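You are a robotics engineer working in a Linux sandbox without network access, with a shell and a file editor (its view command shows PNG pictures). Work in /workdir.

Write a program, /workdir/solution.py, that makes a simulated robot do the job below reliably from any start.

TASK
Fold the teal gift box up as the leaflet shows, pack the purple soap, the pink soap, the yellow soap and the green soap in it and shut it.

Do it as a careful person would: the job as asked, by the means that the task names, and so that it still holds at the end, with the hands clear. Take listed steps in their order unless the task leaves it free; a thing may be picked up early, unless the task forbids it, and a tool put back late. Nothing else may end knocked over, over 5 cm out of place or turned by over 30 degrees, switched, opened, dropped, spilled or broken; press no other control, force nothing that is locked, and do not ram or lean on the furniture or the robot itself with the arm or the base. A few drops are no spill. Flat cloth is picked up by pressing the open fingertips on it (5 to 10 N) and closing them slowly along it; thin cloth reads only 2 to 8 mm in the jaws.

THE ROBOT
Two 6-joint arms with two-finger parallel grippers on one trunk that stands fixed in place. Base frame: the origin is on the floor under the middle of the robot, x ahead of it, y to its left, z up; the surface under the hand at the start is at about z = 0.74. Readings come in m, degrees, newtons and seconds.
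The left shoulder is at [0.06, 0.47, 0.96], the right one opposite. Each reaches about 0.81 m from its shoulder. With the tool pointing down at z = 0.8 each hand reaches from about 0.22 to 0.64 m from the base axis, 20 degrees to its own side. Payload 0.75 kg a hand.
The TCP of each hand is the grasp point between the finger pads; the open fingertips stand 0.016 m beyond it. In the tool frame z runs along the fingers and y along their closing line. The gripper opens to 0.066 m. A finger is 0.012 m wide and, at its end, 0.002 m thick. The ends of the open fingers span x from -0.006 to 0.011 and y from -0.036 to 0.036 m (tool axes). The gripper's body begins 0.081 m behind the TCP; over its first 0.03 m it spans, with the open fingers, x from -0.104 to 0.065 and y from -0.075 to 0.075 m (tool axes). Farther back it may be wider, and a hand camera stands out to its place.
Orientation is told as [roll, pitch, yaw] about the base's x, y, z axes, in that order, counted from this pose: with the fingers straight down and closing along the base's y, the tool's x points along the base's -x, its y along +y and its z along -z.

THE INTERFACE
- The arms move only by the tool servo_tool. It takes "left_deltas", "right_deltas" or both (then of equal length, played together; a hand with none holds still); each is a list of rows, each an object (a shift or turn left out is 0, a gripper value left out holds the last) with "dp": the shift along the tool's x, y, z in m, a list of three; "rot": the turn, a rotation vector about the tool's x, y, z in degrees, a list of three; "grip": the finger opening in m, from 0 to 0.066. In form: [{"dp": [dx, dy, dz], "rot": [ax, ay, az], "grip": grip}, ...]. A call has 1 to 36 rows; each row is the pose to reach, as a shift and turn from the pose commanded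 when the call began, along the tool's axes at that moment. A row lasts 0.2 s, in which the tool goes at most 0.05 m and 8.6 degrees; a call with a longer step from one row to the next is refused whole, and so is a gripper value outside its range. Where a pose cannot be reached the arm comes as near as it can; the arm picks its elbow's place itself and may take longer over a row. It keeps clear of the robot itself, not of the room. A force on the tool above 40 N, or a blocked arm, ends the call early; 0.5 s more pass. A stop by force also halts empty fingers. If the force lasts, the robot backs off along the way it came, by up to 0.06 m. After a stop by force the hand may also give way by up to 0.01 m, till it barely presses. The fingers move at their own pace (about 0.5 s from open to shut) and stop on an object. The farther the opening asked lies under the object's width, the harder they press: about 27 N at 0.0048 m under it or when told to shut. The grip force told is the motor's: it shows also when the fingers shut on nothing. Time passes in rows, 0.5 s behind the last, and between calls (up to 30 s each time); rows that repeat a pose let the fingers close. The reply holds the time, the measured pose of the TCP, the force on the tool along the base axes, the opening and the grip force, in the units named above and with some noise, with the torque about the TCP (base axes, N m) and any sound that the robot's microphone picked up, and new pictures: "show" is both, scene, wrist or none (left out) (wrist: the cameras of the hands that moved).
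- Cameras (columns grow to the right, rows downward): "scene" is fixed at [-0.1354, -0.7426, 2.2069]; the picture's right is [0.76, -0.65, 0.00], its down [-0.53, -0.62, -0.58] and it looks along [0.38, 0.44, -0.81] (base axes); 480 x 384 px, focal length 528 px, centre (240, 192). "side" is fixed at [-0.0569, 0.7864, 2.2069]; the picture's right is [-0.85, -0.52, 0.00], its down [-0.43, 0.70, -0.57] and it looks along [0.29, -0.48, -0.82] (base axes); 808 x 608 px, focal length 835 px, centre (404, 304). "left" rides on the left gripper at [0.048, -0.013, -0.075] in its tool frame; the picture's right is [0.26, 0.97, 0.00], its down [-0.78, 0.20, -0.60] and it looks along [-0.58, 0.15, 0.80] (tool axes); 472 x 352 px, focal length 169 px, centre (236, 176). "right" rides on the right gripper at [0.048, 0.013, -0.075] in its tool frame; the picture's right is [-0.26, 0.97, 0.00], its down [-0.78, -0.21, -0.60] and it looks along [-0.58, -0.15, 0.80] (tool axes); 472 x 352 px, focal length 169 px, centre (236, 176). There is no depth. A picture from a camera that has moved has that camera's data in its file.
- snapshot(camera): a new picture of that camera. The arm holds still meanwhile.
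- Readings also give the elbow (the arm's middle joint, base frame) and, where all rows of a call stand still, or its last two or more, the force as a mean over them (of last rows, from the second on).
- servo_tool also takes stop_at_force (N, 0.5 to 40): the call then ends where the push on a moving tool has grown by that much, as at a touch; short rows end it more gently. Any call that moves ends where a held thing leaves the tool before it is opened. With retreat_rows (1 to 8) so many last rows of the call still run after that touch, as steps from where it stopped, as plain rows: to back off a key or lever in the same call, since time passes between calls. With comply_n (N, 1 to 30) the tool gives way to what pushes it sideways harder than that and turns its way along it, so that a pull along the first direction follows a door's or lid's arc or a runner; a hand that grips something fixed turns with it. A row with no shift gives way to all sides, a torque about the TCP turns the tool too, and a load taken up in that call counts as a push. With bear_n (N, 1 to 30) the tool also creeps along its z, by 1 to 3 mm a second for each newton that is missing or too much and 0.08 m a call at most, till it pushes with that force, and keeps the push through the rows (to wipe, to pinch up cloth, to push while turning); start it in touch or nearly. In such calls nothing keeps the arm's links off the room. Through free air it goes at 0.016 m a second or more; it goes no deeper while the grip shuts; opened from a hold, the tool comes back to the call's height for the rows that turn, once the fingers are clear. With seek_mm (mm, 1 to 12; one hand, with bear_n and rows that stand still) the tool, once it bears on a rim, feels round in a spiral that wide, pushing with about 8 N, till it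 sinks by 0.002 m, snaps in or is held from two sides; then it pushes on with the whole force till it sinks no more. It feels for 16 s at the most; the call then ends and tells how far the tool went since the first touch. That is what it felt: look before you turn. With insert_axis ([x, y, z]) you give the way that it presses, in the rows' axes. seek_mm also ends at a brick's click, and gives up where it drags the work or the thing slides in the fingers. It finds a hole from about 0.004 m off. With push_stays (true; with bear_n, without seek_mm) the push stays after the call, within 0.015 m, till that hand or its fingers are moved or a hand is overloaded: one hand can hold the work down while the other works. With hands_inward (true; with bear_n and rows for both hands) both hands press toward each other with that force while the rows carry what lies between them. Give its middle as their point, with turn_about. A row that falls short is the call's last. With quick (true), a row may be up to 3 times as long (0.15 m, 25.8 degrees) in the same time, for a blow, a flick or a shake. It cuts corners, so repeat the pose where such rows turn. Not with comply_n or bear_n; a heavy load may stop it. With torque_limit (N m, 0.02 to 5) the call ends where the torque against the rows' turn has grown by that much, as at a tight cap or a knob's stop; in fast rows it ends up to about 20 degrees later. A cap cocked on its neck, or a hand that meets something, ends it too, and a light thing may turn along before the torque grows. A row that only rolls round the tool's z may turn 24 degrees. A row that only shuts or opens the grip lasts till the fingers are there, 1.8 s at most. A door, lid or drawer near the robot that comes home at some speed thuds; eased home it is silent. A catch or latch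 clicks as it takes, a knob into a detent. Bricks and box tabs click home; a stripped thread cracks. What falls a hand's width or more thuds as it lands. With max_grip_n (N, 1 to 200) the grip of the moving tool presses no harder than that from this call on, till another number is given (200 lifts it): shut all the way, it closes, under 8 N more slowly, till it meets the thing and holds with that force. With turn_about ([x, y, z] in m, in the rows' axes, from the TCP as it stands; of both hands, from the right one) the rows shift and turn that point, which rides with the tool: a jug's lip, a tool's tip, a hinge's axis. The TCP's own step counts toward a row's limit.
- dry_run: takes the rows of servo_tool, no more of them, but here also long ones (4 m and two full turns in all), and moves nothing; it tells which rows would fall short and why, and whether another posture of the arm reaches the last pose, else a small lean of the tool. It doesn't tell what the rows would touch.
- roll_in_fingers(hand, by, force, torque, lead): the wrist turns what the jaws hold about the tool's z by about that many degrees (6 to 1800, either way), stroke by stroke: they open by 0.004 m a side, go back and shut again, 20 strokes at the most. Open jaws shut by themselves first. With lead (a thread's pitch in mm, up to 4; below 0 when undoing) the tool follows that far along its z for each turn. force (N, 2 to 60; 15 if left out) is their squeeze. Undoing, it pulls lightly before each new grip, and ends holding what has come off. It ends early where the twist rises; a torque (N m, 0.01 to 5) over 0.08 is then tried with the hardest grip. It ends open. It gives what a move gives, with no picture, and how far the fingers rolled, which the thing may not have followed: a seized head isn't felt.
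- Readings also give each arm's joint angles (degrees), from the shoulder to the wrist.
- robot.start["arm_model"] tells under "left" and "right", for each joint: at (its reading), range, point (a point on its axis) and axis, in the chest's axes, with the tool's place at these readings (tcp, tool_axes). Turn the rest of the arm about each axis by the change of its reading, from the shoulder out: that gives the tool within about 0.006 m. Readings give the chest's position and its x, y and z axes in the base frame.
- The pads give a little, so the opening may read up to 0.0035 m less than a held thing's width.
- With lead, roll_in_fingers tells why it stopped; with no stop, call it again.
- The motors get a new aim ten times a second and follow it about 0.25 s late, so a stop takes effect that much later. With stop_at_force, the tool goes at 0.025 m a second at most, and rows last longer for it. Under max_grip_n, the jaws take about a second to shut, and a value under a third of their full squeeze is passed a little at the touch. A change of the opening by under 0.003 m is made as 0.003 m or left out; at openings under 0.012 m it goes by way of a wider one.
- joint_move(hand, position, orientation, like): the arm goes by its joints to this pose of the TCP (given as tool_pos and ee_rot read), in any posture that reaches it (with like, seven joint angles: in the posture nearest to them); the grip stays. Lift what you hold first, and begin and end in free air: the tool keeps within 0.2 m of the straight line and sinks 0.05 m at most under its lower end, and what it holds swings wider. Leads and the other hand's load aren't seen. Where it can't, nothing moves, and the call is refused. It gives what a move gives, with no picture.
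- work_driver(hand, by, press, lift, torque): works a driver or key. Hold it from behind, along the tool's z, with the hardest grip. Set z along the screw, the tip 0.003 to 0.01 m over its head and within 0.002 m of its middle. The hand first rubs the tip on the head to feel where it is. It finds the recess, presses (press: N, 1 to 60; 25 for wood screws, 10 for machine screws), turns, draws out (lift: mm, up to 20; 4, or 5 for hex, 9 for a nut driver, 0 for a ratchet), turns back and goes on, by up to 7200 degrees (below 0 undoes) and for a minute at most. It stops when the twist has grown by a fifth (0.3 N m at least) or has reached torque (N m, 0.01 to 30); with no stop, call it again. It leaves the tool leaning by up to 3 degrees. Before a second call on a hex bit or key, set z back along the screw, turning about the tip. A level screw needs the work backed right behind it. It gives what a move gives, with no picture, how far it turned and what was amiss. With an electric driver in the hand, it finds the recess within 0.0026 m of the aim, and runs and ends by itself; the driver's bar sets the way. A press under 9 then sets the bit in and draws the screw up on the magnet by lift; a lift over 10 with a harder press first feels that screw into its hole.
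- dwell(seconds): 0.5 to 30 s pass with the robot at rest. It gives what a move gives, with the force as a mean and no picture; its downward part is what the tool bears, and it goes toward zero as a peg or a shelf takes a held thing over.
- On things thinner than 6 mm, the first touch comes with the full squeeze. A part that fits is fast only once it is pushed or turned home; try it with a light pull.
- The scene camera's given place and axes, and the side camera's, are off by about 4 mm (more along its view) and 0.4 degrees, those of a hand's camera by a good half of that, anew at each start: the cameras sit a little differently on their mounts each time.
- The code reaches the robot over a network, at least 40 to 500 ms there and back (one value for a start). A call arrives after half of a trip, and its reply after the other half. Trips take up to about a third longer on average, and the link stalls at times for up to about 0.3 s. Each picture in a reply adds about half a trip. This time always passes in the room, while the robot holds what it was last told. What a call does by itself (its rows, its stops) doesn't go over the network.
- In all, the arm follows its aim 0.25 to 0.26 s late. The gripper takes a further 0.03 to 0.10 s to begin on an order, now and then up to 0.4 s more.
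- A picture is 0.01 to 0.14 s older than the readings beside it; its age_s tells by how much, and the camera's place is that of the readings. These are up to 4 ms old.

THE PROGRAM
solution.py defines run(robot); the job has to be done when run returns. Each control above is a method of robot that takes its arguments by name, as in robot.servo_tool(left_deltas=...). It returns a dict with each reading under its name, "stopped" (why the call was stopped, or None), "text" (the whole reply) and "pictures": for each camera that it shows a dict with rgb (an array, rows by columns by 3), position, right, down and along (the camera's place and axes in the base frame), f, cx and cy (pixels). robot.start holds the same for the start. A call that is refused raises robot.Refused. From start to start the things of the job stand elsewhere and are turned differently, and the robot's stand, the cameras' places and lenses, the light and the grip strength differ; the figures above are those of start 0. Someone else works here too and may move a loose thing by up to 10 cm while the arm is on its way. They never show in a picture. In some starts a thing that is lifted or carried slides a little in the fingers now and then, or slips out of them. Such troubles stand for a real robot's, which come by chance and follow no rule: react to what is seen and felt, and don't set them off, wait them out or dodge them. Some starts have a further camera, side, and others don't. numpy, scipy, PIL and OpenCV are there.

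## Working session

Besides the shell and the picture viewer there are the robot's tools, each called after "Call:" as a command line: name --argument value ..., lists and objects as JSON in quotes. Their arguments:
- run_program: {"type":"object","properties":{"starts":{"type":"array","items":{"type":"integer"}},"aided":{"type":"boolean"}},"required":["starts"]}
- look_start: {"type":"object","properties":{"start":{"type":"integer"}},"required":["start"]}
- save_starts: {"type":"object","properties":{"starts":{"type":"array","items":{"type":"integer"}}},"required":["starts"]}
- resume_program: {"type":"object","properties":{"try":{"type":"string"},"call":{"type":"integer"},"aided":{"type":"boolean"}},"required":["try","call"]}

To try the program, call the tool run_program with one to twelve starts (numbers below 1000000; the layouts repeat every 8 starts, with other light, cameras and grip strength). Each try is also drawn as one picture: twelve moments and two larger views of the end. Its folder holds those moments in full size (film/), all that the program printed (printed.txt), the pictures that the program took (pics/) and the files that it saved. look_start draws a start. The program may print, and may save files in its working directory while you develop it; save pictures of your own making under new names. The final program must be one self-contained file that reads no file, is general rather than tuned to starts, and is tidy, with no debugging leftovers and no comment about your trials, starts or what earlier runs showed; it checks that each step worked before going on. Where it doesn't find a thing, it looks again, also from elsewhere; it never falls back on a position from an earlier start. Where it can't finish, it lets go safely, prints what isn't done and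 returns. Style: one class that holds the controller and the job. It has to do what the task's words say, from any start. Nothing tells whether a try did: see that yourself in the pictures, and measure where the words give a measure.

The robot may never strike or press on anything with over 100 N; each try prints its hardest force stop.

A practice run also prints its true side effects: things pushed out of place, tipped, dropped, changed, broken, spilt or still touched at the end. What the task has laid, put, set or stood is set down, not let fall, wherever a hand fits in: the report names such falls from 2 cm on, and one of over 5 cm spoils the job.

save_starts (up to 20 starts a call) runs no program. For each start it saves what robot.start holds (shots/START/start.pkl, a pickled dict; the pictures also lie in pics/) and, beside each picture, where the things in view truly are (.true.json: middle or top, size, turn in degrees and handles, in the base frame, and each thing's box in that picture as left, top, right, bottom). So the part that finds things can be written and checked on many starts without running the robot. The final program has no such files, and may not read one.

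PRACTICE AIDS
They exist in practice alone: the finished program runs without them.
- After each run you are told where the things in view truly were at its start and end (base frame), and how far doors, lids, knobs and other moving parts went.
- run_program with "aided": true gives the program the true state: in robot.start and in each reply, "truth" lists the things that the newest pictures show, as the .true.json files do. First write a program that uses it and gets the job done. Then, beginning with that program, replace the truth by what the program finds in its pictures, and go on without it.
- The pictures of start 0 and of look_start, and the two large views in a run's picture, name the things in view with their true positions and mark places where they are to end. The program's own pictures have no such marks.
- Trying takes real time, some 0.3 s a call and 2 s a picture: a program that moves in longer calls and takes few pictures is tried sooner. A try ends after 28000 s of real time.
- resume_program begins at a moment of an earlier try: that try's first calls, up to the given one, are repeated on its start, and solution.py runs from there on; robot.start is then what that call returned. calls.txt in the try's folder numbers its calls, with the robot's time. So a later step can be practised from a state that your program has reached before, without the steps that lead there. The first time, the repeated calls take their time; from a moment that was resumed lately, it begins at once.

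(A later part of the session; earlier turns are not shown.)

```bash
cd /workdir && wc -l dev/p*.py dev/dbg.py && cat dev/mk.sh
```

```text
  174 dev/p0_head.py
  257 dev/p1_arm.py
  239 dev/p2_cal.py
   28 dev/p3_job.py
  275 dev/p4_fold.py
   90 dev/dbg.py
 1063 total
#!/bin/bash
# usage: mk.sh experiment.py [checkpoint.pkl]
cd /workdir
cat dev/p[0-9]_*.py dev/dbg.py $1 > solution.py
if [ -n "$2" ]; then echo "STATE='$(base64 -w0 $2)'" >> solution.py; python3 -c "import pickle;print('resume at call',pickle.load(open('$2','rb'))['n'])"; else echo "STATE=None" >> solution.py; fi
python3 -m py_compile solution.py
```

```bash
cd /workdir && cat dev/p0_head.py dev/p1_arm.py
```

```text
import re

import cv2
import numpy as np
from scipy.ndimage import map_coordinates
from scipy.optimize import least_squares
from scipy.spatial.transform import Rotation

HANDS = ("left", "right")
SIGN = {"left": 1, "right": -1}
OTHER = {"left": "right", "right": "left"}
X, Y, Z = np.eye(3)
DOWN = np.diag([-1.0, 1.0, -1.0])  # tool axes at roll, pitch, yaw = 0
TIP = np.array([0.0015, 0.0, 0.016])  # middle of the fingertips, tool frame
OPEN = 0.066
CARD = 0.003
STIFFNESS = np.array([0.75, 4.8, 5.0, 0.5, 0.9, 0.2])  # of the joints, N m per degree

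# How far joint offsets (degrees), the box (m, degrees) and a single picture's camera (mm, degrees) may be off.
SURVEY_SPREAD = {"offset": [1, 1, 1, 3, 3, 3], "box": [0.01, 0.01, 0.003, 2], "camera": [1.2] * 3 + [0.25] * 3}
LOOK_SPREAD = {"offset": [0.2, 0.2, 0.2, 0.5, 0.5, 0.5], "box": [0.01, 0.01, 0.0002, 4], "camera": [0.3] * 3 + [0.1] * 3}

# Silhouette edges of the +y finger (tool frame, y counted from the jaw face).
FINGER_EDGES = np.array([
    [[-0.0012, 0.0001, 0.0160], [-0.0204, 0.0054, -0.0366]],
    [[-0.0018, 0.0002, 0.0150], [0.0040, 0.0001, 0.0165]],
    [[0.0074, 0.0034, 0.0186], [0.0174, 0.0222, -0.0284]],
    [[-0.0186, 0.0079, -0.0590], [-0.0186, 0.0079, -0.0694]]])


def turn(axis, degrees):
    axis = np.asarray(axis, float)
    return Rotation.from_rotvec(np.radians(degrees) * axis / np.linalg.norm(axis)).as_matrix()


def from_vector(vector):
    return Rotation.from_rotvec(vector).as_matrix()


def to_vector(matrix):
    return Rotation.from_matrix(matrix).as_rotvec()


def mirrored(points):
    return [(x, -y) for x, y in points[::-1]]


def blank_panels():
    """The cut pattern in the box frame (x toward the lid, y to the left):
    name -> (parent, point on the crease, crease axis, outline)."""
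    def whole(half):
        return half + mirrored(half)

    panels = {
        "base": (None, None, None, whole([(-0.0592, 0.1114), (0.0592, 0.1114)])),
        "front": ("base", (-0.0592, 0), Y, whole([(-0.1002, 0.1114), (-0.0592, 0.1114)])),
        "top": ("front", (-0.1002, 0), Y, whole([(-0.1069, 0.109), (-0.1002, 0.109)])),
        "inner": ("top", (-0.1069, 0), Y, whole([(-0.145, 0.1067), (-0.1069, 0.109)])),
        "back": ("base", (0.0592, 0), -Y, whole([(0.0592, 0.1114), (0.1003, 0.1114)])),
        "lid": ("back", (0.1003, 0), -Y, whole([(0.1003, 0.108), (0.2087, 0.108)])),
        "tuck": ("lid", (0.2087, 0), -Y, whole([(0.2087, 0.1017), (0.2407, 0.091)]))}
    for hand, sign in SIGN.items():
        put = list if sign > 0 else mirrored
        side = hand + " side"
        ear = [(0.0557, 0.1145), (0.0557, 0.151), (0.086, 0.151), (0.106, 0.140), (0.106, 0.1145)]
        panels[side] = ("base", (0, sign * 0.1114), sign * X, put(
            [(-0.0557, 0.1114), (-0.0557, 0.1528), (0.0557, 0.1528), (0.0557, 0.1114)]))
        panels[hand + " front ear"] = (side, (-0.0557, 0), Y, put([(-x, y) for x, y in ear[::-1]]))
        panels[hand + " back ear"] = (side, (0.0557, 0), -Y, put(ear))
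        panels[hand + " wing"] = ("lid", (0, sign * 0.107), sign * X, put(
            [(0.106, 0.107), (0.1123, 0.121), (0.1267, 0.1317), (0.1443, 0.140),
             (0.189, 0.140), (0.2017, 0.107)]))
    return panels


def blank_map():
    """Each panel's number, from 1, on a 1 mm grid about the box frame's origin."""
    grid = np.zeros((1000, 1000), np.uint8)
    for number, (*_, outline) in enumerate(PANELS.values(), 1):
        cv2.fillPoly(grid, [np.round((np.array(outline)[:, ::-1] + 0.5) * 16000).astype(np.int32)], number, shift=4)
    return grid


def blank_rims():
    """Points round every panel: the panel's index, the point and the outward normal."""
    rims = []
    for index, (*_, outline) in enumerate(PANELS.values()):
        for start, end in zip(np.array(outline), np.roll(outline, -1, 0)):
            length = np.linalg.norm(end - start)
            along = (end - start) / length
            for point in start + np.arange(0.003, length - 0.002, 0.004)[:, None] * along:
                on_tab = point[0] < -0.14 and 0.04 < abs(point[1]) < 0.082
                if not on_tab:
                    rims.append((index, [*point, 0], [-along[1], along[0], 0]))
    return [np.array(column) for column in zip(*rims)]


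PANELS = blank_panels()
BLANK = blank_map()
RIMS = blank_rims()


def panel_poses(folds):
    """Rotation and shift of each panel in the box frame for these crease angles."""
    poses = {}
    for name, (parent, point, axis, _) in PANELS.items():
        if parent is None:
            poses[name] = (np.eye(3), np.zeros(3))
            continue
        rotation = turn(axis, folds.get(name, 0.0))
        pivot = np.array([*point, CARD / 2])
        outer, shift = poses[parent]
        poses[name] = (outer @ rotation, outer @ (pivot - rotation @ pivot) + shift)
    return poses


def placed_panels(box, folds):
    """Rotations and shifts of all panels in the base frame."""
    rotations, shifts = (np.array(column) for column in zip(*panel_poses(folds).values()))
    axes = turn(Z, box[3])
    return axes @ rotations, shifts @ axes.T + box[:3]


def rays_through(view, pixels):
    return np.concatenate([(pixels - view["centre"]) / view["f"], np.ones_like(pixels[..., :1])], -1) @ view["axes"]


def covered(view, pixels, panels):
    """Which of these pixels show the card."""
    rotations, shifts = panels
    eyes = np.einsum("pij,pi->pj", rotations, view["position"] - shifts)[:, None]
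    ways = rays_through(view, pixels) @ rotations
    reach = (CARD / 2 - eyes[..., 2]) / (ways[..., 2] + 1e-12)
    cells = np.clip((eyes[..., :2] + reach[..., None] * ways[..., :2]) * 1000 + 500.5, 0, 999).astype(int)
    return ((BLANK[cells[..., 0], cells[..., 1]] == np.arange(1, len(shifts) + 1)[:, None]) & (reach > 0)).any(0)


def project(view, points):
    local = (points - view["position"]) @ view["axes"].T
    depth = np.maximum(local[..., 2:], 1e-3)
    return view["centre"] + view["f"] * local[..., :2] / depth


def on_level(view, pixels, height):
    rays = rays_through(view, pixels)
    return view["position"] + rays * (height - view["position"][2]) / np.minimum(rays[..., 2:], -1e-3)


def profiles(image, pixels, normals, offsets):
    """The image sampled along a short line through each pixel."""
    at = pixels[:, None] + offsets[None, :, None] * normals[:, None] - 0.5
    return map_coordinates(image, [at[..., 1], at[..., 0]], order=1, cval=np.nan)


def peaks(score, offsets):
    """Height and sub-sample place of each row's highest peak."""
    rows = np.arange(len(score))
    best = score.argmax(1)
    inner = np.clip(best, 2, score.shape[1] - 3)
    height = score[rows, best] * (best == inner)
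    near = np.arange(-2, 3)
    weight = np.maximum(score[rows[:, None], inner[:, None] + near] - 0.6 * height[:, None], 1e-9)
    return height, (weight * offsets[inner[:, None] + near]).sum(1) / weight.sum(1)


def soften(residual, scale):
    """Residuals whose squares give a Cauchy loss."""
    return np.sign(residual) * scale * np.sqrt(np.log1p((residual / scale) ** 2))


class Trouble(Exception):
    """A step of the job did not work."""


class BoxPacker:
    def __init__(self, robot):
        self.robot = robot
        self.reading = robot.start
        self.chain = {hand: self.load_chain(robot.start["arm_model"][hand]) for hand in HANDS}
        self.offset = {hand: np.zeros(6) for hand in HANDS}  # true minus read joint angles
        self.calibrated = dict(self.offset)  # the offsets as the survey found them
        self.mount = {hand: np.zeros(6) for hand in HANDS}  # hand camera's error on its mount
        self.grip = {hand: robot.start[hand + "_gripper_width"] for hand in HANDS}
        self.aim, self.command, self.heading, self.goal = {}, {}, {}, {}
        self.lag_data = {hand: [] for hand in HANDS}
        self.lag = {hand: self.fit_lag(hand) for hand in HANDS}
        for hand in HANDS:
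            self.resync(hand)
        self.box = np.zeros(4)  # x, y, z of the floor panel's middle, and its yaw
        self.folds = {}

    # ---- arm kinematics ----

    def load_chain(self, model):
        used = [0, 1, 3, 4, 5, 6]
        chest = np.array(self.reading["chest position"])
        axis = np.array(model["axis"])[used]
        return {"at": np.array(model["at"])[used], "range": np.array(model["range"])[used],
                "point": np.array(model["point"])[used] + chest,
                "axis": axis / np.linalg.norm(axis, axis=1)[:, None],
                "tcp": np.array(model["tcp"]) + chest,
                "tool": Rotation.from_matrix(np.array(model["tool_axes"]).T).as_matrix()}

    def links(self, hand, joints):
        """TCP, tool axes, and a point and the axis of each joint."""
        chain = self.chain[hand]
        turns = from_vector(chain["axis"] * np.radians(joints - chain["at"])[:, None])
        rotation, shift, points, axes = np.eye(3), np.zeros(3), [], []
        for point, axis, local in zip(chain["point"], chain["axis"], turns):
            points.append(rotation @ point + shift)
            axes.append(rotation @ axis)
            shift = rotation @ (point - local @ point) + shift
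            rotation = rotation @ local
        return rotation @ chain["tcp"] + shift, rotation @ chain["tool"], np.array(points), np.array(axes)

    def solve_joints(self, hand, position, rotation, seed):
        """Joint angles near the seed for a TCP pose, and whether the arm can take them."""
        joints = np.array(seed, float)
        for _ in range(60):
            at, tool, points, axes = self.links(hand, joints)
            error = np.r_[position - at, to_vector(rotation @ tool.T)]
            if np.abs(error).max() < 1e-5:
                break
            jacobian = np.vstack([np.cross(axes, at - points).T, axes.T])
            step = np.degrees(np.linalg.solve(jacobian.T @ jacobian + 1e-6 * np.eye(6), jacobian.T @ error))
            joints += step * min(1.0, 15.0 / np.abs(step).max())
        low, high = self.chain[hand]["range"].T
        inside = np.all(joints > low + 3) and np.all(joints < high - 3) and joints[2] > 20
        return joints, bool(inside and np.abs(error).max() < 1e-3)

    def read_pose(self, hand):
        rotation = Rotation.from_euler("xyz", self.reading[hand + "_ee_rot"], degrees=True).as_matrix()
        return np.array(self.reading[hand + "_tool_pos"]), rotation @ DOWN

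    def read_joints(self, hand):
        coarse = np.array(self.reading[hand + "_joint angles"])[[0, 1, 3, 4, 5, 6]]
        return self.solve_joints(hand, *self.read_pose(hand), coarse)[0]

    def true_pose(self, hand, joints=None):
        joints = self.read_joints(hand) if joints is None else joints
        return self.links(hand, joints + self.offset[hand])[:2]

    # ---- soft joints: sag and friction are learned and fed forward ----

    def lag_terms(self, hand, joints, heading):
        """Per joint: its gravity load, the way it last moved, and a constant."""
        at, tool, points, axes = self.links(hand, joints)
        masses = [(1, 0.8, 0.3 * points[1] + 0.7 * points[2]), (2, 0.32, 0.4 * points[2] + 0.6 * points[3]),
                  (3, 0.41, 0.3 * points[3] + 0.7 * points[4]), (4, 0.12, 0.5 * (points[4] + points[5])),
                  (5, 0.75, at + tool @ [-0.012, 0, -0.105])]
        load = np.zeros(6)
        for last, mass, centre in masses:
            arm = np.cross(centre - points[:last + 1], -9.81 * mass * Z)
            load[:last + 1] += (arm * axes[:last + 1]).sum(1)
        return np.stack([load, -heading, np.ones(6)], 1)

    def fit_lag(self, hand):
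        prior = np.array([[0, 0.1, 0], [0.14, 0.75, 0], [0.11, 0.4, 0], [0, 0.15, 0], [0, 0.15, 0], [0, 0.15, 0]])
        spread = np.array([[0.01, 0.1, 0.2], [0.05, 0.3, 0.5], [0.05, 0.2, 0.3],
                           [0.2, 0.1, 0.2], [0.2, 0.1, 0.2], [0.01, 0.1, 0.2]])
        fitted = []
        for j in range(6):
            rows = [terms[j] / 0.15 for terms, _ in self.lag_data[hand][-25:]]
            values = [lag[j] / 0.15 for _, lag in self.lag_data[hand][-25:]]
            rows += list(np.diag(1 / spread[j]))
            values += list(prior[j] / spread[j])
            fitted.append(np.linalg.lstsq(np.array(rows), np.array(values), rcond=None)[0])
        return np.array(fitted)

    def resync(self, hand):
        """Start afresh from the measured pose, as the robot does after a stop."""
        self.aim[hand] = self.read_joints(hand)
        self.command[hand] = self.links(hand, self.aim[hand])[:2]
        self.heading[hand] = np.zeros(6)
        self.rebase(hand)

    def call(self, control, **arguments):
        reply = getattr(self.robot, control)(**arguments)
        if control != "snapshot":
            self.reading = reply
        return reply

    def play(self, tracks, hold=1, show="none", free=False, **options):
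        """Run both hands' lists of (read joint angles, grip, the joints' give), one row each."""
        commands = {}
        for hand, track in tracks.items():
            commands[hand] = []
            for joints, grip, give in track:
                self.heading[hand] = np.clip(self.heading[hand] + (joints - self.aim[hand]) / 0.08, -1, 1)
                self.aim[hand], self.grip[hand] = joints, grip
                lag = (self.lag_terms(hand, joints, self.heading[hand]) * self.lag[hand]).sum(1)
                commands[hand].append((*self.links(hand, joints + give - lag)[:2], grip))
            commands[hand] += commands[hand][-1:] * hold
        count, first = len(next(iter(commands.values()))), 0
        while first < count:
            rows = {}
            for hand, poses in commands.items():
                origin, axes = self.command[hand]
                rows[hand + "_deltas"] = [
                    {"dp": (axes.T @ (position - origin)).tolist(),
                     "rot": np.degrees(to_vector(axes.T @ rotation)).tolist(), "grip": float(grip)}
                    for position, rotation, grip in poses[first:first + 36]]
            reply = self.call("servo_tool", show=show if first + 36 >= count else "none", **rows, **options)
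            if reply["stopped"] and "left the tool" in reply["stopped"]:
                first += int(re.search(r"row (\d+)", reply["stopped"]).group(1))
                first = min(first, count - 1)
                for hand in HANDS:
                    commands.setdefault(hand, [(*self.command[hand], self.grip[hand])] * count)
                    self.command[hand] = self.read_pose(hand)
            elif reply["stopped"] or "out of reach" in reply["text"]:
                for hand in HANDS if reply["stopped"] else commands:
                    self.resync(hand)
                raise Trouble("the arm was stopped: " + str(reply["stopped"] or "out of reach"))
            else:
                first = min(first + 36, count)
                self.command.update({hand: poses[first - 1][:2] for hand, poses in commands.items()})
        if free:
            for hand in tracks:
                self.learn_lag(hand)
        return reply

    def learn_lag(self, hand):
        joints = self.read_joints(hand)
        lag = joints - self.solve_joints(hand, *self.command[hand], joints)[0]
        if np.abs(lag).max() < 4:
            self.lag_data[hand].append((self.lag_terms(hand, joints, self.heading[hand]), lag))
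            self.lag[hand] = self.fit_lag(hand)

    def give(self, hand, joints, force):
        """By how much the joints give when the fingertips push with this force."""
        at, tool, points, axes = self.links(hand, joints)
        return np.cross(axes, at + tool @ TIP - points) @ force / STIFFNESS

    def tilt_and_roll(self, hand, start, goal):
        """The turn between two goals as a tilt and a roll, taken the way round that the wrist allows."""
        change = start[1].T @ goal[1]
        axis = np.cross(Z, change[:, 2])
        tilt = axis * np.arccos(np.clip(change[2, 2], -1, 1)) / (np.linalg.norm(axis) + 1e-12)
        roll = to_vector(from_vector(-tilt) @ change)[2]
        if abs(roll) > 1:
            joints = self.solve_joints(hand, goal[0], start[1] @ from_vector(tilt), start[4])[0]
            sense = np.sign(self.links(hand, joints)[3][5] @ goal[1][:, 2])
            if abs(joints[5] + sense * np.degrees(roll)) > 180:
                roll -= np.sign(roll) * 2 * np.pi
        return tilt, roll * Z

    def follow(self, paths, step=0.025, swing=5.5, **options):
        """Lead the hands in step through lists of goals (true TCP position, rotation, grip, push)."""
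        length = max(len(path) for path in paths.values())
        last = {hand: self.goal[hand] for hand in paths}
        tracks = {hand: [] for hand in paths}
        for index in range(length):
            goals = {hand: path[min(index, len(path) - 1)] for hand, path in paths.items()}
            tips = {hand: (last[hand][0] + last[hand][1] @ TIP, goals[hand][0] + goals[hand][1] @ TIP) for hand in paths}
            turns = {hand: self.tilt_and_roll(hand, last[hand], goals[hand]) for hand in paths}
            count = 1 + int(max(max(np.linalg.norm(tips[hand][1] - tips[hand][0]) / step,
                                    np.degrees(np.linalg.norm(sum(turns[hand]))) / swing,
                                    np.linalg.norm(goals[hand][3] - last[hand][3]) / 2.1) for hand in paths))
            for hand, (position, rotation, grip, push) in goals.items():
                _, from_rotation, from_grip, from_push, joints = last[hand]
                grip = from_grip if grip is None else grip
                for part in np.arange(1, count + 1) / count:
                    axes = from_rotation @ from_vector(turns[hand][0] * part) @ from_vector(turns[hand][1] * part)
                    tip = tips[hand][0] + (tips[hand][1] - tips[hand][0]) * part
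                    joints, possible = self.solve_joints(hand, tip - axes @ TIP, axes, joints)
                    if not possible:
                        raise Trouble("the %s hand cannot reach %s" % (hand, np.round(position, 3)))
                    give = self.give(hand, joints, from_push + (push - from_push) * part)
                    tracks[hand].append((joints - self.offset[hand], from_grip + (grip - from_grip) * part, give))
                last[hand] = (position, rotation, grip, push, joints)
        self.goal.update(last)
        return self.play(tracks, **options)

    def steer(self, paths, limit, **options):
        """Follow the paths goal by goal, and push up to limit harder where a soft waist joint gave way."""
        extra = {hand: np.zeros(3) for hand in paths}
        for goals in zip(*paths.values()):
            self.follow({hand: [(*goal[:3], goal[3] + extra[hand])] for hand, goal in zip(paths, goals)}, **options)
            for hand in paths:
                at, tool, points, axes = self.links(hand, self.aim[hand])
                lever = np.cross(axes[0], at + tool @ TIP - points[0])
                force = extra[hand] + (self.aim[hand] - self.read_joints(hand))[0] * STIFFNESS[0] * lever / (lever @ lever)
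                extra[hand] = force * min(1.0, limit / (np.linalg.norm(force) + 1e-9))
            self.report("steer")

    def rebase(self, hand):
        """Take the joints' present aim as the goal to go on from."""
        joints = self.aim[hand] + self.offset[hand]
        self.goal[hand] = (*self.links(hand, joints)[:2], self.grip[hand], np.zeros(3), joints)

    # ---- poses in the box frame, given for the left hand and mirrored for the right ----

    def box_frame(self, frame=None):
        frame = self.box if frame is None else frame
        return turn(Z, frame[3]), frame[:3]

    def pose(self, hand, tip, yaw=-90.0, lean=0.0, toward=90.0, grip=None, finger=0, push=(0, 0, 0), frame=None):
        """The goal that puts the fingertips' middle (or finger +1 or -1) at tip. The tool
        is turned by yaw, then its wrist leans by lean toward that compass direction."""
        mirror = np.diag([1.0, SIGN[hand], 1.0])
        rotation = turn(turn(Z, toward) @ Y, lean) @ turn(Z, yaw) @ DOWN
        width = self.grip[hand] if grip is None else grip
        position = np.asarray(tip, float) - rotation @ (TIP + finger * width / 2 * Y)
        axes, origin = self.box_frame(frame)
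        return origin + axes @ mirror @ position, axes @ mirror @ rotation @ mirror, grip, axes @ mirror @ push

    def tip(self, hand, finger=0):
        """Where the fingertips are now, in that hand's (mirrored) box frame."""
        position, rotation = self.true_pose(hand)
        width = self.reading[hand + "_gripper_width"]
        point = position + rotation @ (TIP + SIGN[hand] * finger * width / 2 * Y)
        axes, origin = self.box_frame()
        return axes.T @ (point - origin) * [1, SIGN[hand], 1]

    def headroom(self):
        """A height over the table that clears the box."""
        rotations, shifts = placed_panels(np.zeros(4), self.folds)
        return max(((rotations[RIMS[0], 2] * RIMS[1]).sum(1) + shifts[RIMS[0], 2]).max() + 0.028, 0.07)

    def raised(self, goal, height=None):
        """The goal without push, lifted till both open fingertips are that high over the table."""
        position, rotation, grip = goal[:3]
        lowest = (position + rotation @ TIP)[2] - abs(rotation[2, 1]) * OPEN / 2 - self.box[2]
        height = self.headroom() if height is None else height
        return position + max(height - lowest, 0) * Z, rotation, grip, np.zeros(3)

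    def travel(self, goals, height=None, **options):
        """Bring the hands to these goals by way of that height."""
        paths = {hand: [self.raised(self.goal[hand], height), self.raised(goal, height), goal]
                 for hand, goal in goals.items()}
        return self.follow(paths, free=True, **options)
```

```bash
cd /workdir && cat dev/p2_cal.py dev/p3_job.py
```

```text
    # ---- cameras ----

    @staticmethod
    def nominal_mount(hand):
        sign = SIGN[hand]
        return (np.array([0.0474, -sign * 0.0127, -0.0746]),
                np.array([[sign * 0.2565, 0.9665, 0.0], [-0.7755, sign * 0.2058, -0.5968],
                          [-0.5768, sign * 0.1531, 0.8024]]))

    def shot(self, camera, reply=None):
        """A picture with what is needed to place its camera."""
        picture = (reply or self.call("snapshot", camera=camera))["pictures"][camera]
        shot = {"camera": camera, "rgb": picture["rgb"], "f": picture["f"],
                "centre": np.array([picture["cx"], picture["cy"]], float),
                "position": np.array(picture["position"]),
                "axes": np.array([picture["right"], picture["down"], picture["along"]])}
        if camera in HANDS:
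            shot["joints"] = self.read_joints(camera)
            shot["width"] = self.reading[camera + "_gripper_width"]
        return shot

    def tool_view(self, shot, mount):
        position, axes = self.nominal_mount(shot["camera"])
        return dict(shot, position=position + mount[:3] / 1000, axes=axes @ from_vector(np.radians(mount[3:])).T)

    def view(self, shot, offset=None, error=None):
        """The shot with its camera where it truly was; error is a further shift (mm) and turn (degrees)."""
        hand = shot["camera"]
        position, axes = shot["position"], shot["axes"]
        if hand in HANDS:
            local = self.tool_view(shot, self.mount[hand])
            at, tool = self.links(hand, shot["joints"] + (self.offset[hand] if offset is None else offset))[:2]
            position, axes = at + tool @ local["position"], local["axes"] @ tool.T
        if error is not None:
            position, axes = position + error[:3] / 1000, axes @ from_vector(np.radians(error[3:])).T
        return dict(shot, position=position, axes=axes)

    def calibrate_mount(self, hand, shots):
        """Find how the hand camera sits on its mount from the outline of the open fingers."""
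        points, along, inside = [], [], []
        for sign in (1, -1):
            for (start, end), count in zip(FINGER_EDGES, (24, 4, 20, 6)):
                flip, jaw = np.array([1, sign, 1]), shots[0]["width"] / 2 * Y
                points += [(start + part * (end - start) + jaw) * flip for part in np.linspace(0, 1, count)]
                along += [(end - start) * flip * 0.01] * count
                inside += [(np.array([0, 0.006, min(-0.01, start[2] - 0.005)]) + jaw) * flip] * count
        points, along, inside = np.array(points), np.array(along), np.array(inside)

        def outline(mount):
            view = self.tool_view(shots[0], mount)
            pixels = project(view, points)
            normals = (project(view, points + along) - pixels) @ [[0, 1], [-1, 0]]
            normals *= np.sign(((pixels - project(view, inside)) * normals).sum(1))[:, None]
            return pixels, normals / np.linalg.norm(normals, axis=1)[:, None]

        mount = np.zeros(6)
        for reach in (16, 10, 5, 3, 2):
            pixels, normals = outline(mount)
            offsets = np.arange(-reach - 3, reach + 3.01, 0.25)
            found = []
            for shot in shots:
                light = profiles(shot["rgb"] @ np.float32([0.3, 0.59, 0.11]), pixels, normals, offsets)
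                rise = np.nan_to_num(light[:, 16:-8] - light[:, 8:-16]) * (light[:, :-24] < 90)
                height, place = peaks(rise, offsets[12:-12])
                found.append((pixels + place[:, None] * normals, height > 20))

            def residuals(trial):
                at, across = outline(trial)
                gaps = [((target - at) * across).sum(1)[good] for target, good in found]
                return np.r_[soften(np.concatenate(gaps) / 0.5, max(reach / 3, 1)), trial / [2, 2, 2, 0.25, 0.25, 0.25]]

            mount = least_squares(residuals, mount).x
        self.mount[hand] = mount

    # ---- the flat blank ----

    @staticmethod
    def colours(rgb):
        """How teal and how much like bare wood each pixel is."""
        red, green, blue = np.moveaxis(rgb.astype(np.float32), 2, 0)
        total = red + green + blue + 30
        teal = (np.minimum(green, blue) - red - 1.5 * np.maximum(green - blue - 0.04 * total, 0)) / total
        return teal, np.minimum((red - blue) / total, (red - 70) / 300)

    @staticmethod
    def blank_distance():
        """Signed distance to the flat blank's outline on a 1 mm grid about the box frame's origin."""
        mask = cv2.morphologyEx((BLANK > 0).astype(np.uint8), cv2.MORPH_CLOSE, np.ones((5, 5), np.uint8))
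        return (cv2.distanceTransform(1 - mask, cv2.DIST_L2, 5) - cv2.distanceTransform(mask, cv2.DIST_L2, 5)) / 1000

    def find_blank(self, shots):
        """The blank's rough place: where it covers the most teal and the least wood in the fixed cameras."""
        cell, height = 0.004, self.box[2]
        grid = np.stack(np.meshgrid(np.arange(0, 0.9, cell), np.arange(-0.6, 0.6, cell), [height], indexing="ij"), -1)
        score = 0
        for shot in shots:
            teal, wood = self.colours(shot["rgb"])
            pixels = project(shot, grid[:, :, 0]).astype(np.float32) - 0.5
            vote = (teal > 0.06).astype(np.float32) - (wood > 0.08)
            score = score + cv2.remap(vote, pixels[..., 0], pixels[..., 1], cv2.INTER_LINEAR)
        distance = self.blank_distance()
        local = np.stack(np.meshgrid(*[np.arange(-75, 76) * cell] * 2, indexing="ij"), -1)
        best = (-np.inf, None)
        for yaw in range(-90, 91, 2):
            index = np.round(local @ turn(Z, yaw)[:2, :2] * 1000 + 500).astype(int)
            gap = distance[index[..., 0], index[..., 1]]
            pattern = ((gap < 0) - 1.0 * ((gap >= 0) & (gap < 0.015))).astype(np.float32)
            match = cv2.filter2D(score, -1, pattern, borderType=cv2.BORDER_CONSTANT) / (gap < 0).sum()
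            if match.max() > best[0]:
                best = (match.max(), np.r_[grid[np.unravel_index(match.argmax(), match.shape)][0], yaw])
        return best[1] if best[0] > 0.35 else None

    def rough_offsets(self, hand, shots):
        """Joint offsets that lay the border between teal and wood roughly on the blank's outline."""
        distance = self.blank_distance()
        axes, origin = self.box_frame()
        borders = []
        for shot in shots:
            teal, wood = self.colours(shot["rgb"])
            near_wood = cv2.dilate((wood > 0.08).astype(np.uint8), np.ones((5, 5), np.uint8)) > 0
            pixels = np.argwhere((teal > 0.06) & near_wood)[::8, ::-1] + 0.5
            spots = on_level(self.view(shot), pixels, origin[2] + CARD)
            borders.append(pixels[np.linalg.norm(spots - origin, axis=1) < 0.33])

        def residuals(offset, scale):
            gaps = []
            for shot, pixels in zip(shots, borders):
                local = (on_level(self.view(shot, offset), pixels, origin[2] + CARD) - origin) @ axes
                gaps.append(map_coordinates(distance, local[:, :2].T * 1000 + 500, order=1, mode="nearest"))
            return np.r_[soften(np.concatenate(gaps) / 0.01, scale), offset / [1, 1, 1, 3, 3, 3]]

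        for scale in (3, 1, 0.4):
            self.offset[hand] = least_squares(residuals, self.offset[hand], args=(scale,), diff_step=None).x

    # ---- following the box as it is folded ----

    def search_box(self, shots, unsure):
        """Move the model and its unsure creases till it covers the most teal and the least wood."""
        samples = []
        for shot in shots:
            teal, wood = self.colours(cv2.resize(shot["rgb"], None, fx=0.2, fy=0.2, interpolation=cv2.INTER_AREA))
            vote = (teal > 0.06).astype(float) - (wood > 0.08)
            samples.append((self.view(shot), np.argwhere(vote)[:, ::-1] * 5 + 2.5, vote[vote != 0]))

        def score(values):
            panels = placed_panels(values[:4], {**self.folds, **dict(zip(unsure, values[4:]))})
            return sum(vote[covered(view, pixels, panels)].sum() for view, pixels, vote in samples)

        values = np.r_[self.box, [self.folds.get(name, 0.0) for name in unsure]]
        steps = np.diag([0.002, 0.002, 0, 1.0] + [3.0] * len(unsure))[np.arange(len(values)) != 2]
        best = score(values)
        for size in (8, 4, 2, 1, 2, 1):
            moved = True
            while moved:
                moved = False
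                for step in np.vstack([steps, -steps]) * size:
                    trial = values + step
                    value = score(trial) if np.all(trial[4:] > -5) else best
                    if value > best + 2 * size:
                        best, values, moved = value, trial, True
        self.box = values[:4]
        self.folds.update(zip(unsure, values[4:]))

    def rim_edges(self, view, panels, reach):
        """The rim points that are seen against the table: panel, point, pixel where it is, edge normal."""
        index, local, outward = RIMS
        rotations, shifts = panels[0][index], panels[1][index]
        above = np.einsum("ni,ni->n", rotations[..., 2], view["position"] - shifts) > CARD / 2
        local = local + CARD * above[:, None] * Z

        def seen(points):
            return project(view, np.einsum("nij,nj->ni", rotations, points) + shifts)
        pixels = seen(local)
        normals = (seen(local + np.cross(outward, Z) * 0.001) - pixels) @ [[0, 1], [-1, 0]]
        normals *= np.sign(((seen(local + outward * 0.001) - pixels) * normals).sum(1))[:, None]
        normals /= np.linalg.norm(normals, axis=1)[:, None] + 1e-12
        strip = np.maximum(((seen(local * [1, 1, 0] + CARD * ~above[:, None] * Z) - pixels) * normals).sum(1), 0)
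        beyond = pixels + (strip[:, None] + 3) * normals
        free = ~covered(view, beyond, panels) & ~covered(view, beyond + reach * normals, panels)
        free &= covered(view, pixels - 2.5 * normals, panels)
        offsets = np.arange(-reach - 4, reach + 4.01, 0.5)
        teal = np.nan_to_num(profiles(self.colours(view["rgb"])[0], pixels, normals, offsets))
        red = np.nan_to_num(profiles(view["rgb"][..., 0].astype(np.float32), beyond, normals, offsets))
        fall = (teal[:, 6:-10] - teal[:, 10:-6]) * (teal[:, 2:-14] > 0.05) * (red[:, 10:-6] > 80)
        height, place = peaks(fall, offsets[8:-8])
        good = free & (height > 0.05)
        return index[good], local[good], (pixels + place[:, None] * normals)[good], normals[good]

    def fit_box(self, shots, unsure, spread, reaches):
        """Fit the box, its unsure creases and the arms' joint offsets to its outline in hand pictures.
        Gives the number of edge points that agree and how well each value is known."""
        count = 16 + len(unsure)
        spread = np.r_[spread["offset"], spread["offset"], spread["box"], [10.0] * len(unsure),
                       np.tile(spread["camera"], len(shots))]
        start = np.r_[self.calibrated["left"], self.calibrated["right"], self.box,
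                      [self.folds.get(name, 0.0) for name in unsure], np.zeros(6 * len(shots))]
        used = [np.r_[6 * HANDS.index(shot["camera"]) + np.arange(6), 12:count, count + 6 * number + np.arange(6)]
                for number, shot in enumerate(shots)]

        def scene(own, shot):
            folds = {**self.folds, **dict(zip(unsure, own[10:]))}
            return self.view(shot, own[:6], own[-6:]), placed_panels(own[6:10], folds)

        def gaps(own, shot, edges):
            (view, (rotations, shifts)), (index, local, pixels, normals) = scene(own, shot), edges
            points = np.einsum("nij,nj->ni", rotations[index], local) + shifts[index]
            return ((project(view, points) - pixels) * normals).sum(1)

        values = np.r_[self.offset["left"], self.offset["right"], start[12:]]
        for reach in reaches:
            found = [self.rim_edges(*scene(values[part], shot), reach) for part, shot in zip(used, shots)]
            for _ in range(3):
                normal, slope, support = np.diag(spread ** -2.0), (values - start) / spread ** 2, 0
                for part, shot, edges in zip(used, shots, found):
                    gap = gaps(values[part], shot, edges)
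                    jacobian = np.stack([(gaps(values[part] + nudge, shot, edges) - gap) / nudge.max()
                                         for nudge in np.diag(spread[part]) * 1e-3], 1)
                    weight = 1 / (1 + (gap / (reach / 4)) ** 2)
                    normal[np.ix_(part, part)] += jacobian.T @ (jacobian * weight[:, None])
                    slope[part] += jacobian.T @ (gap * weight)
                    support += (np.abs(gap) < 1.5).sum()
                values = values - np.linalg.solve(normal, slope)
        for shot, part in zip(shots, used):
            self.offset[shot["camera"]] = values[part[:6]]
        self.box = values[12:16]
        self.folds.update(zip(unsure, values[16:]))
        return support, np.sqrt(np.diag(np.linalg.inv(normal)))[12:count]

    def look(self, hands=HANDS, unsure=()):
        """Find the box and its unsure creases from where the hands are."""
        shots = [self.shot(hand) for hand in hands]
        self.search_box(shots, unsure)
        result = self.fit_box(shots, unsure, LOOK_SPREAD, (8, 4, 2))
        for hand in hands:
            self.rebase(hand)
        return result

    def report(self, *items):
        pass
    # ---- the job ----

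    def home(self, hand):
        return np.array([0.30, SIGN[hand] * 0.36, 0.93]), turn(Z, -SIGN[hand] * 45) @ DOWN, OPEN, np.zeros(3)

    def survey(self):
        self.box[2] = 0.74
        self.follow({hand: [self.home(hand)] for hand in HANDS}, free=True)
        fixed = [self.shot(camera) for camera in ("scene", "side") if camera in self.robot.start["pictures"]]
        self.box = self.find_blank(fixed)
        self.report("rough", self.box)
        shots = []
        for tip, yaw, lean, toward in (((0, 0.15, 0.11), -90, 0, 90), ((-0.1, 0.13, 0.07), -45, 0, 90),
                                       ((0.07, 0.15, 0.07), -135, 15, 135), ((-0.08, 0.12, 0.07), 0, 30, 90),
                                       ((0, 0.16, 0.06), -90, 35, 90)):
            reply = self.follow({hand: [self.pose(hand, tip, yaw, lean, toward)] for hand in HANDS},
                                hold=2, show="wrist", free=True)
            shots += [self.shot(hand, reply) for hand in HANDS]
        for hand in HANDS:
            own = [shot for shot in shots if shot["camera"] == hand]
            self.calibrate_mount(hand, own)
            self.rough_offsets(hand, own)
        self.report("mount", self.mount, self.offset)
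        self.report("fit", self.fit_box(shots, (), SURVEY_SPREAD, (10, 6, 3, 2)))
        self.calibrated = dict(self.offset)
        for hand in HANDS:
            self.rebase(hand)
```

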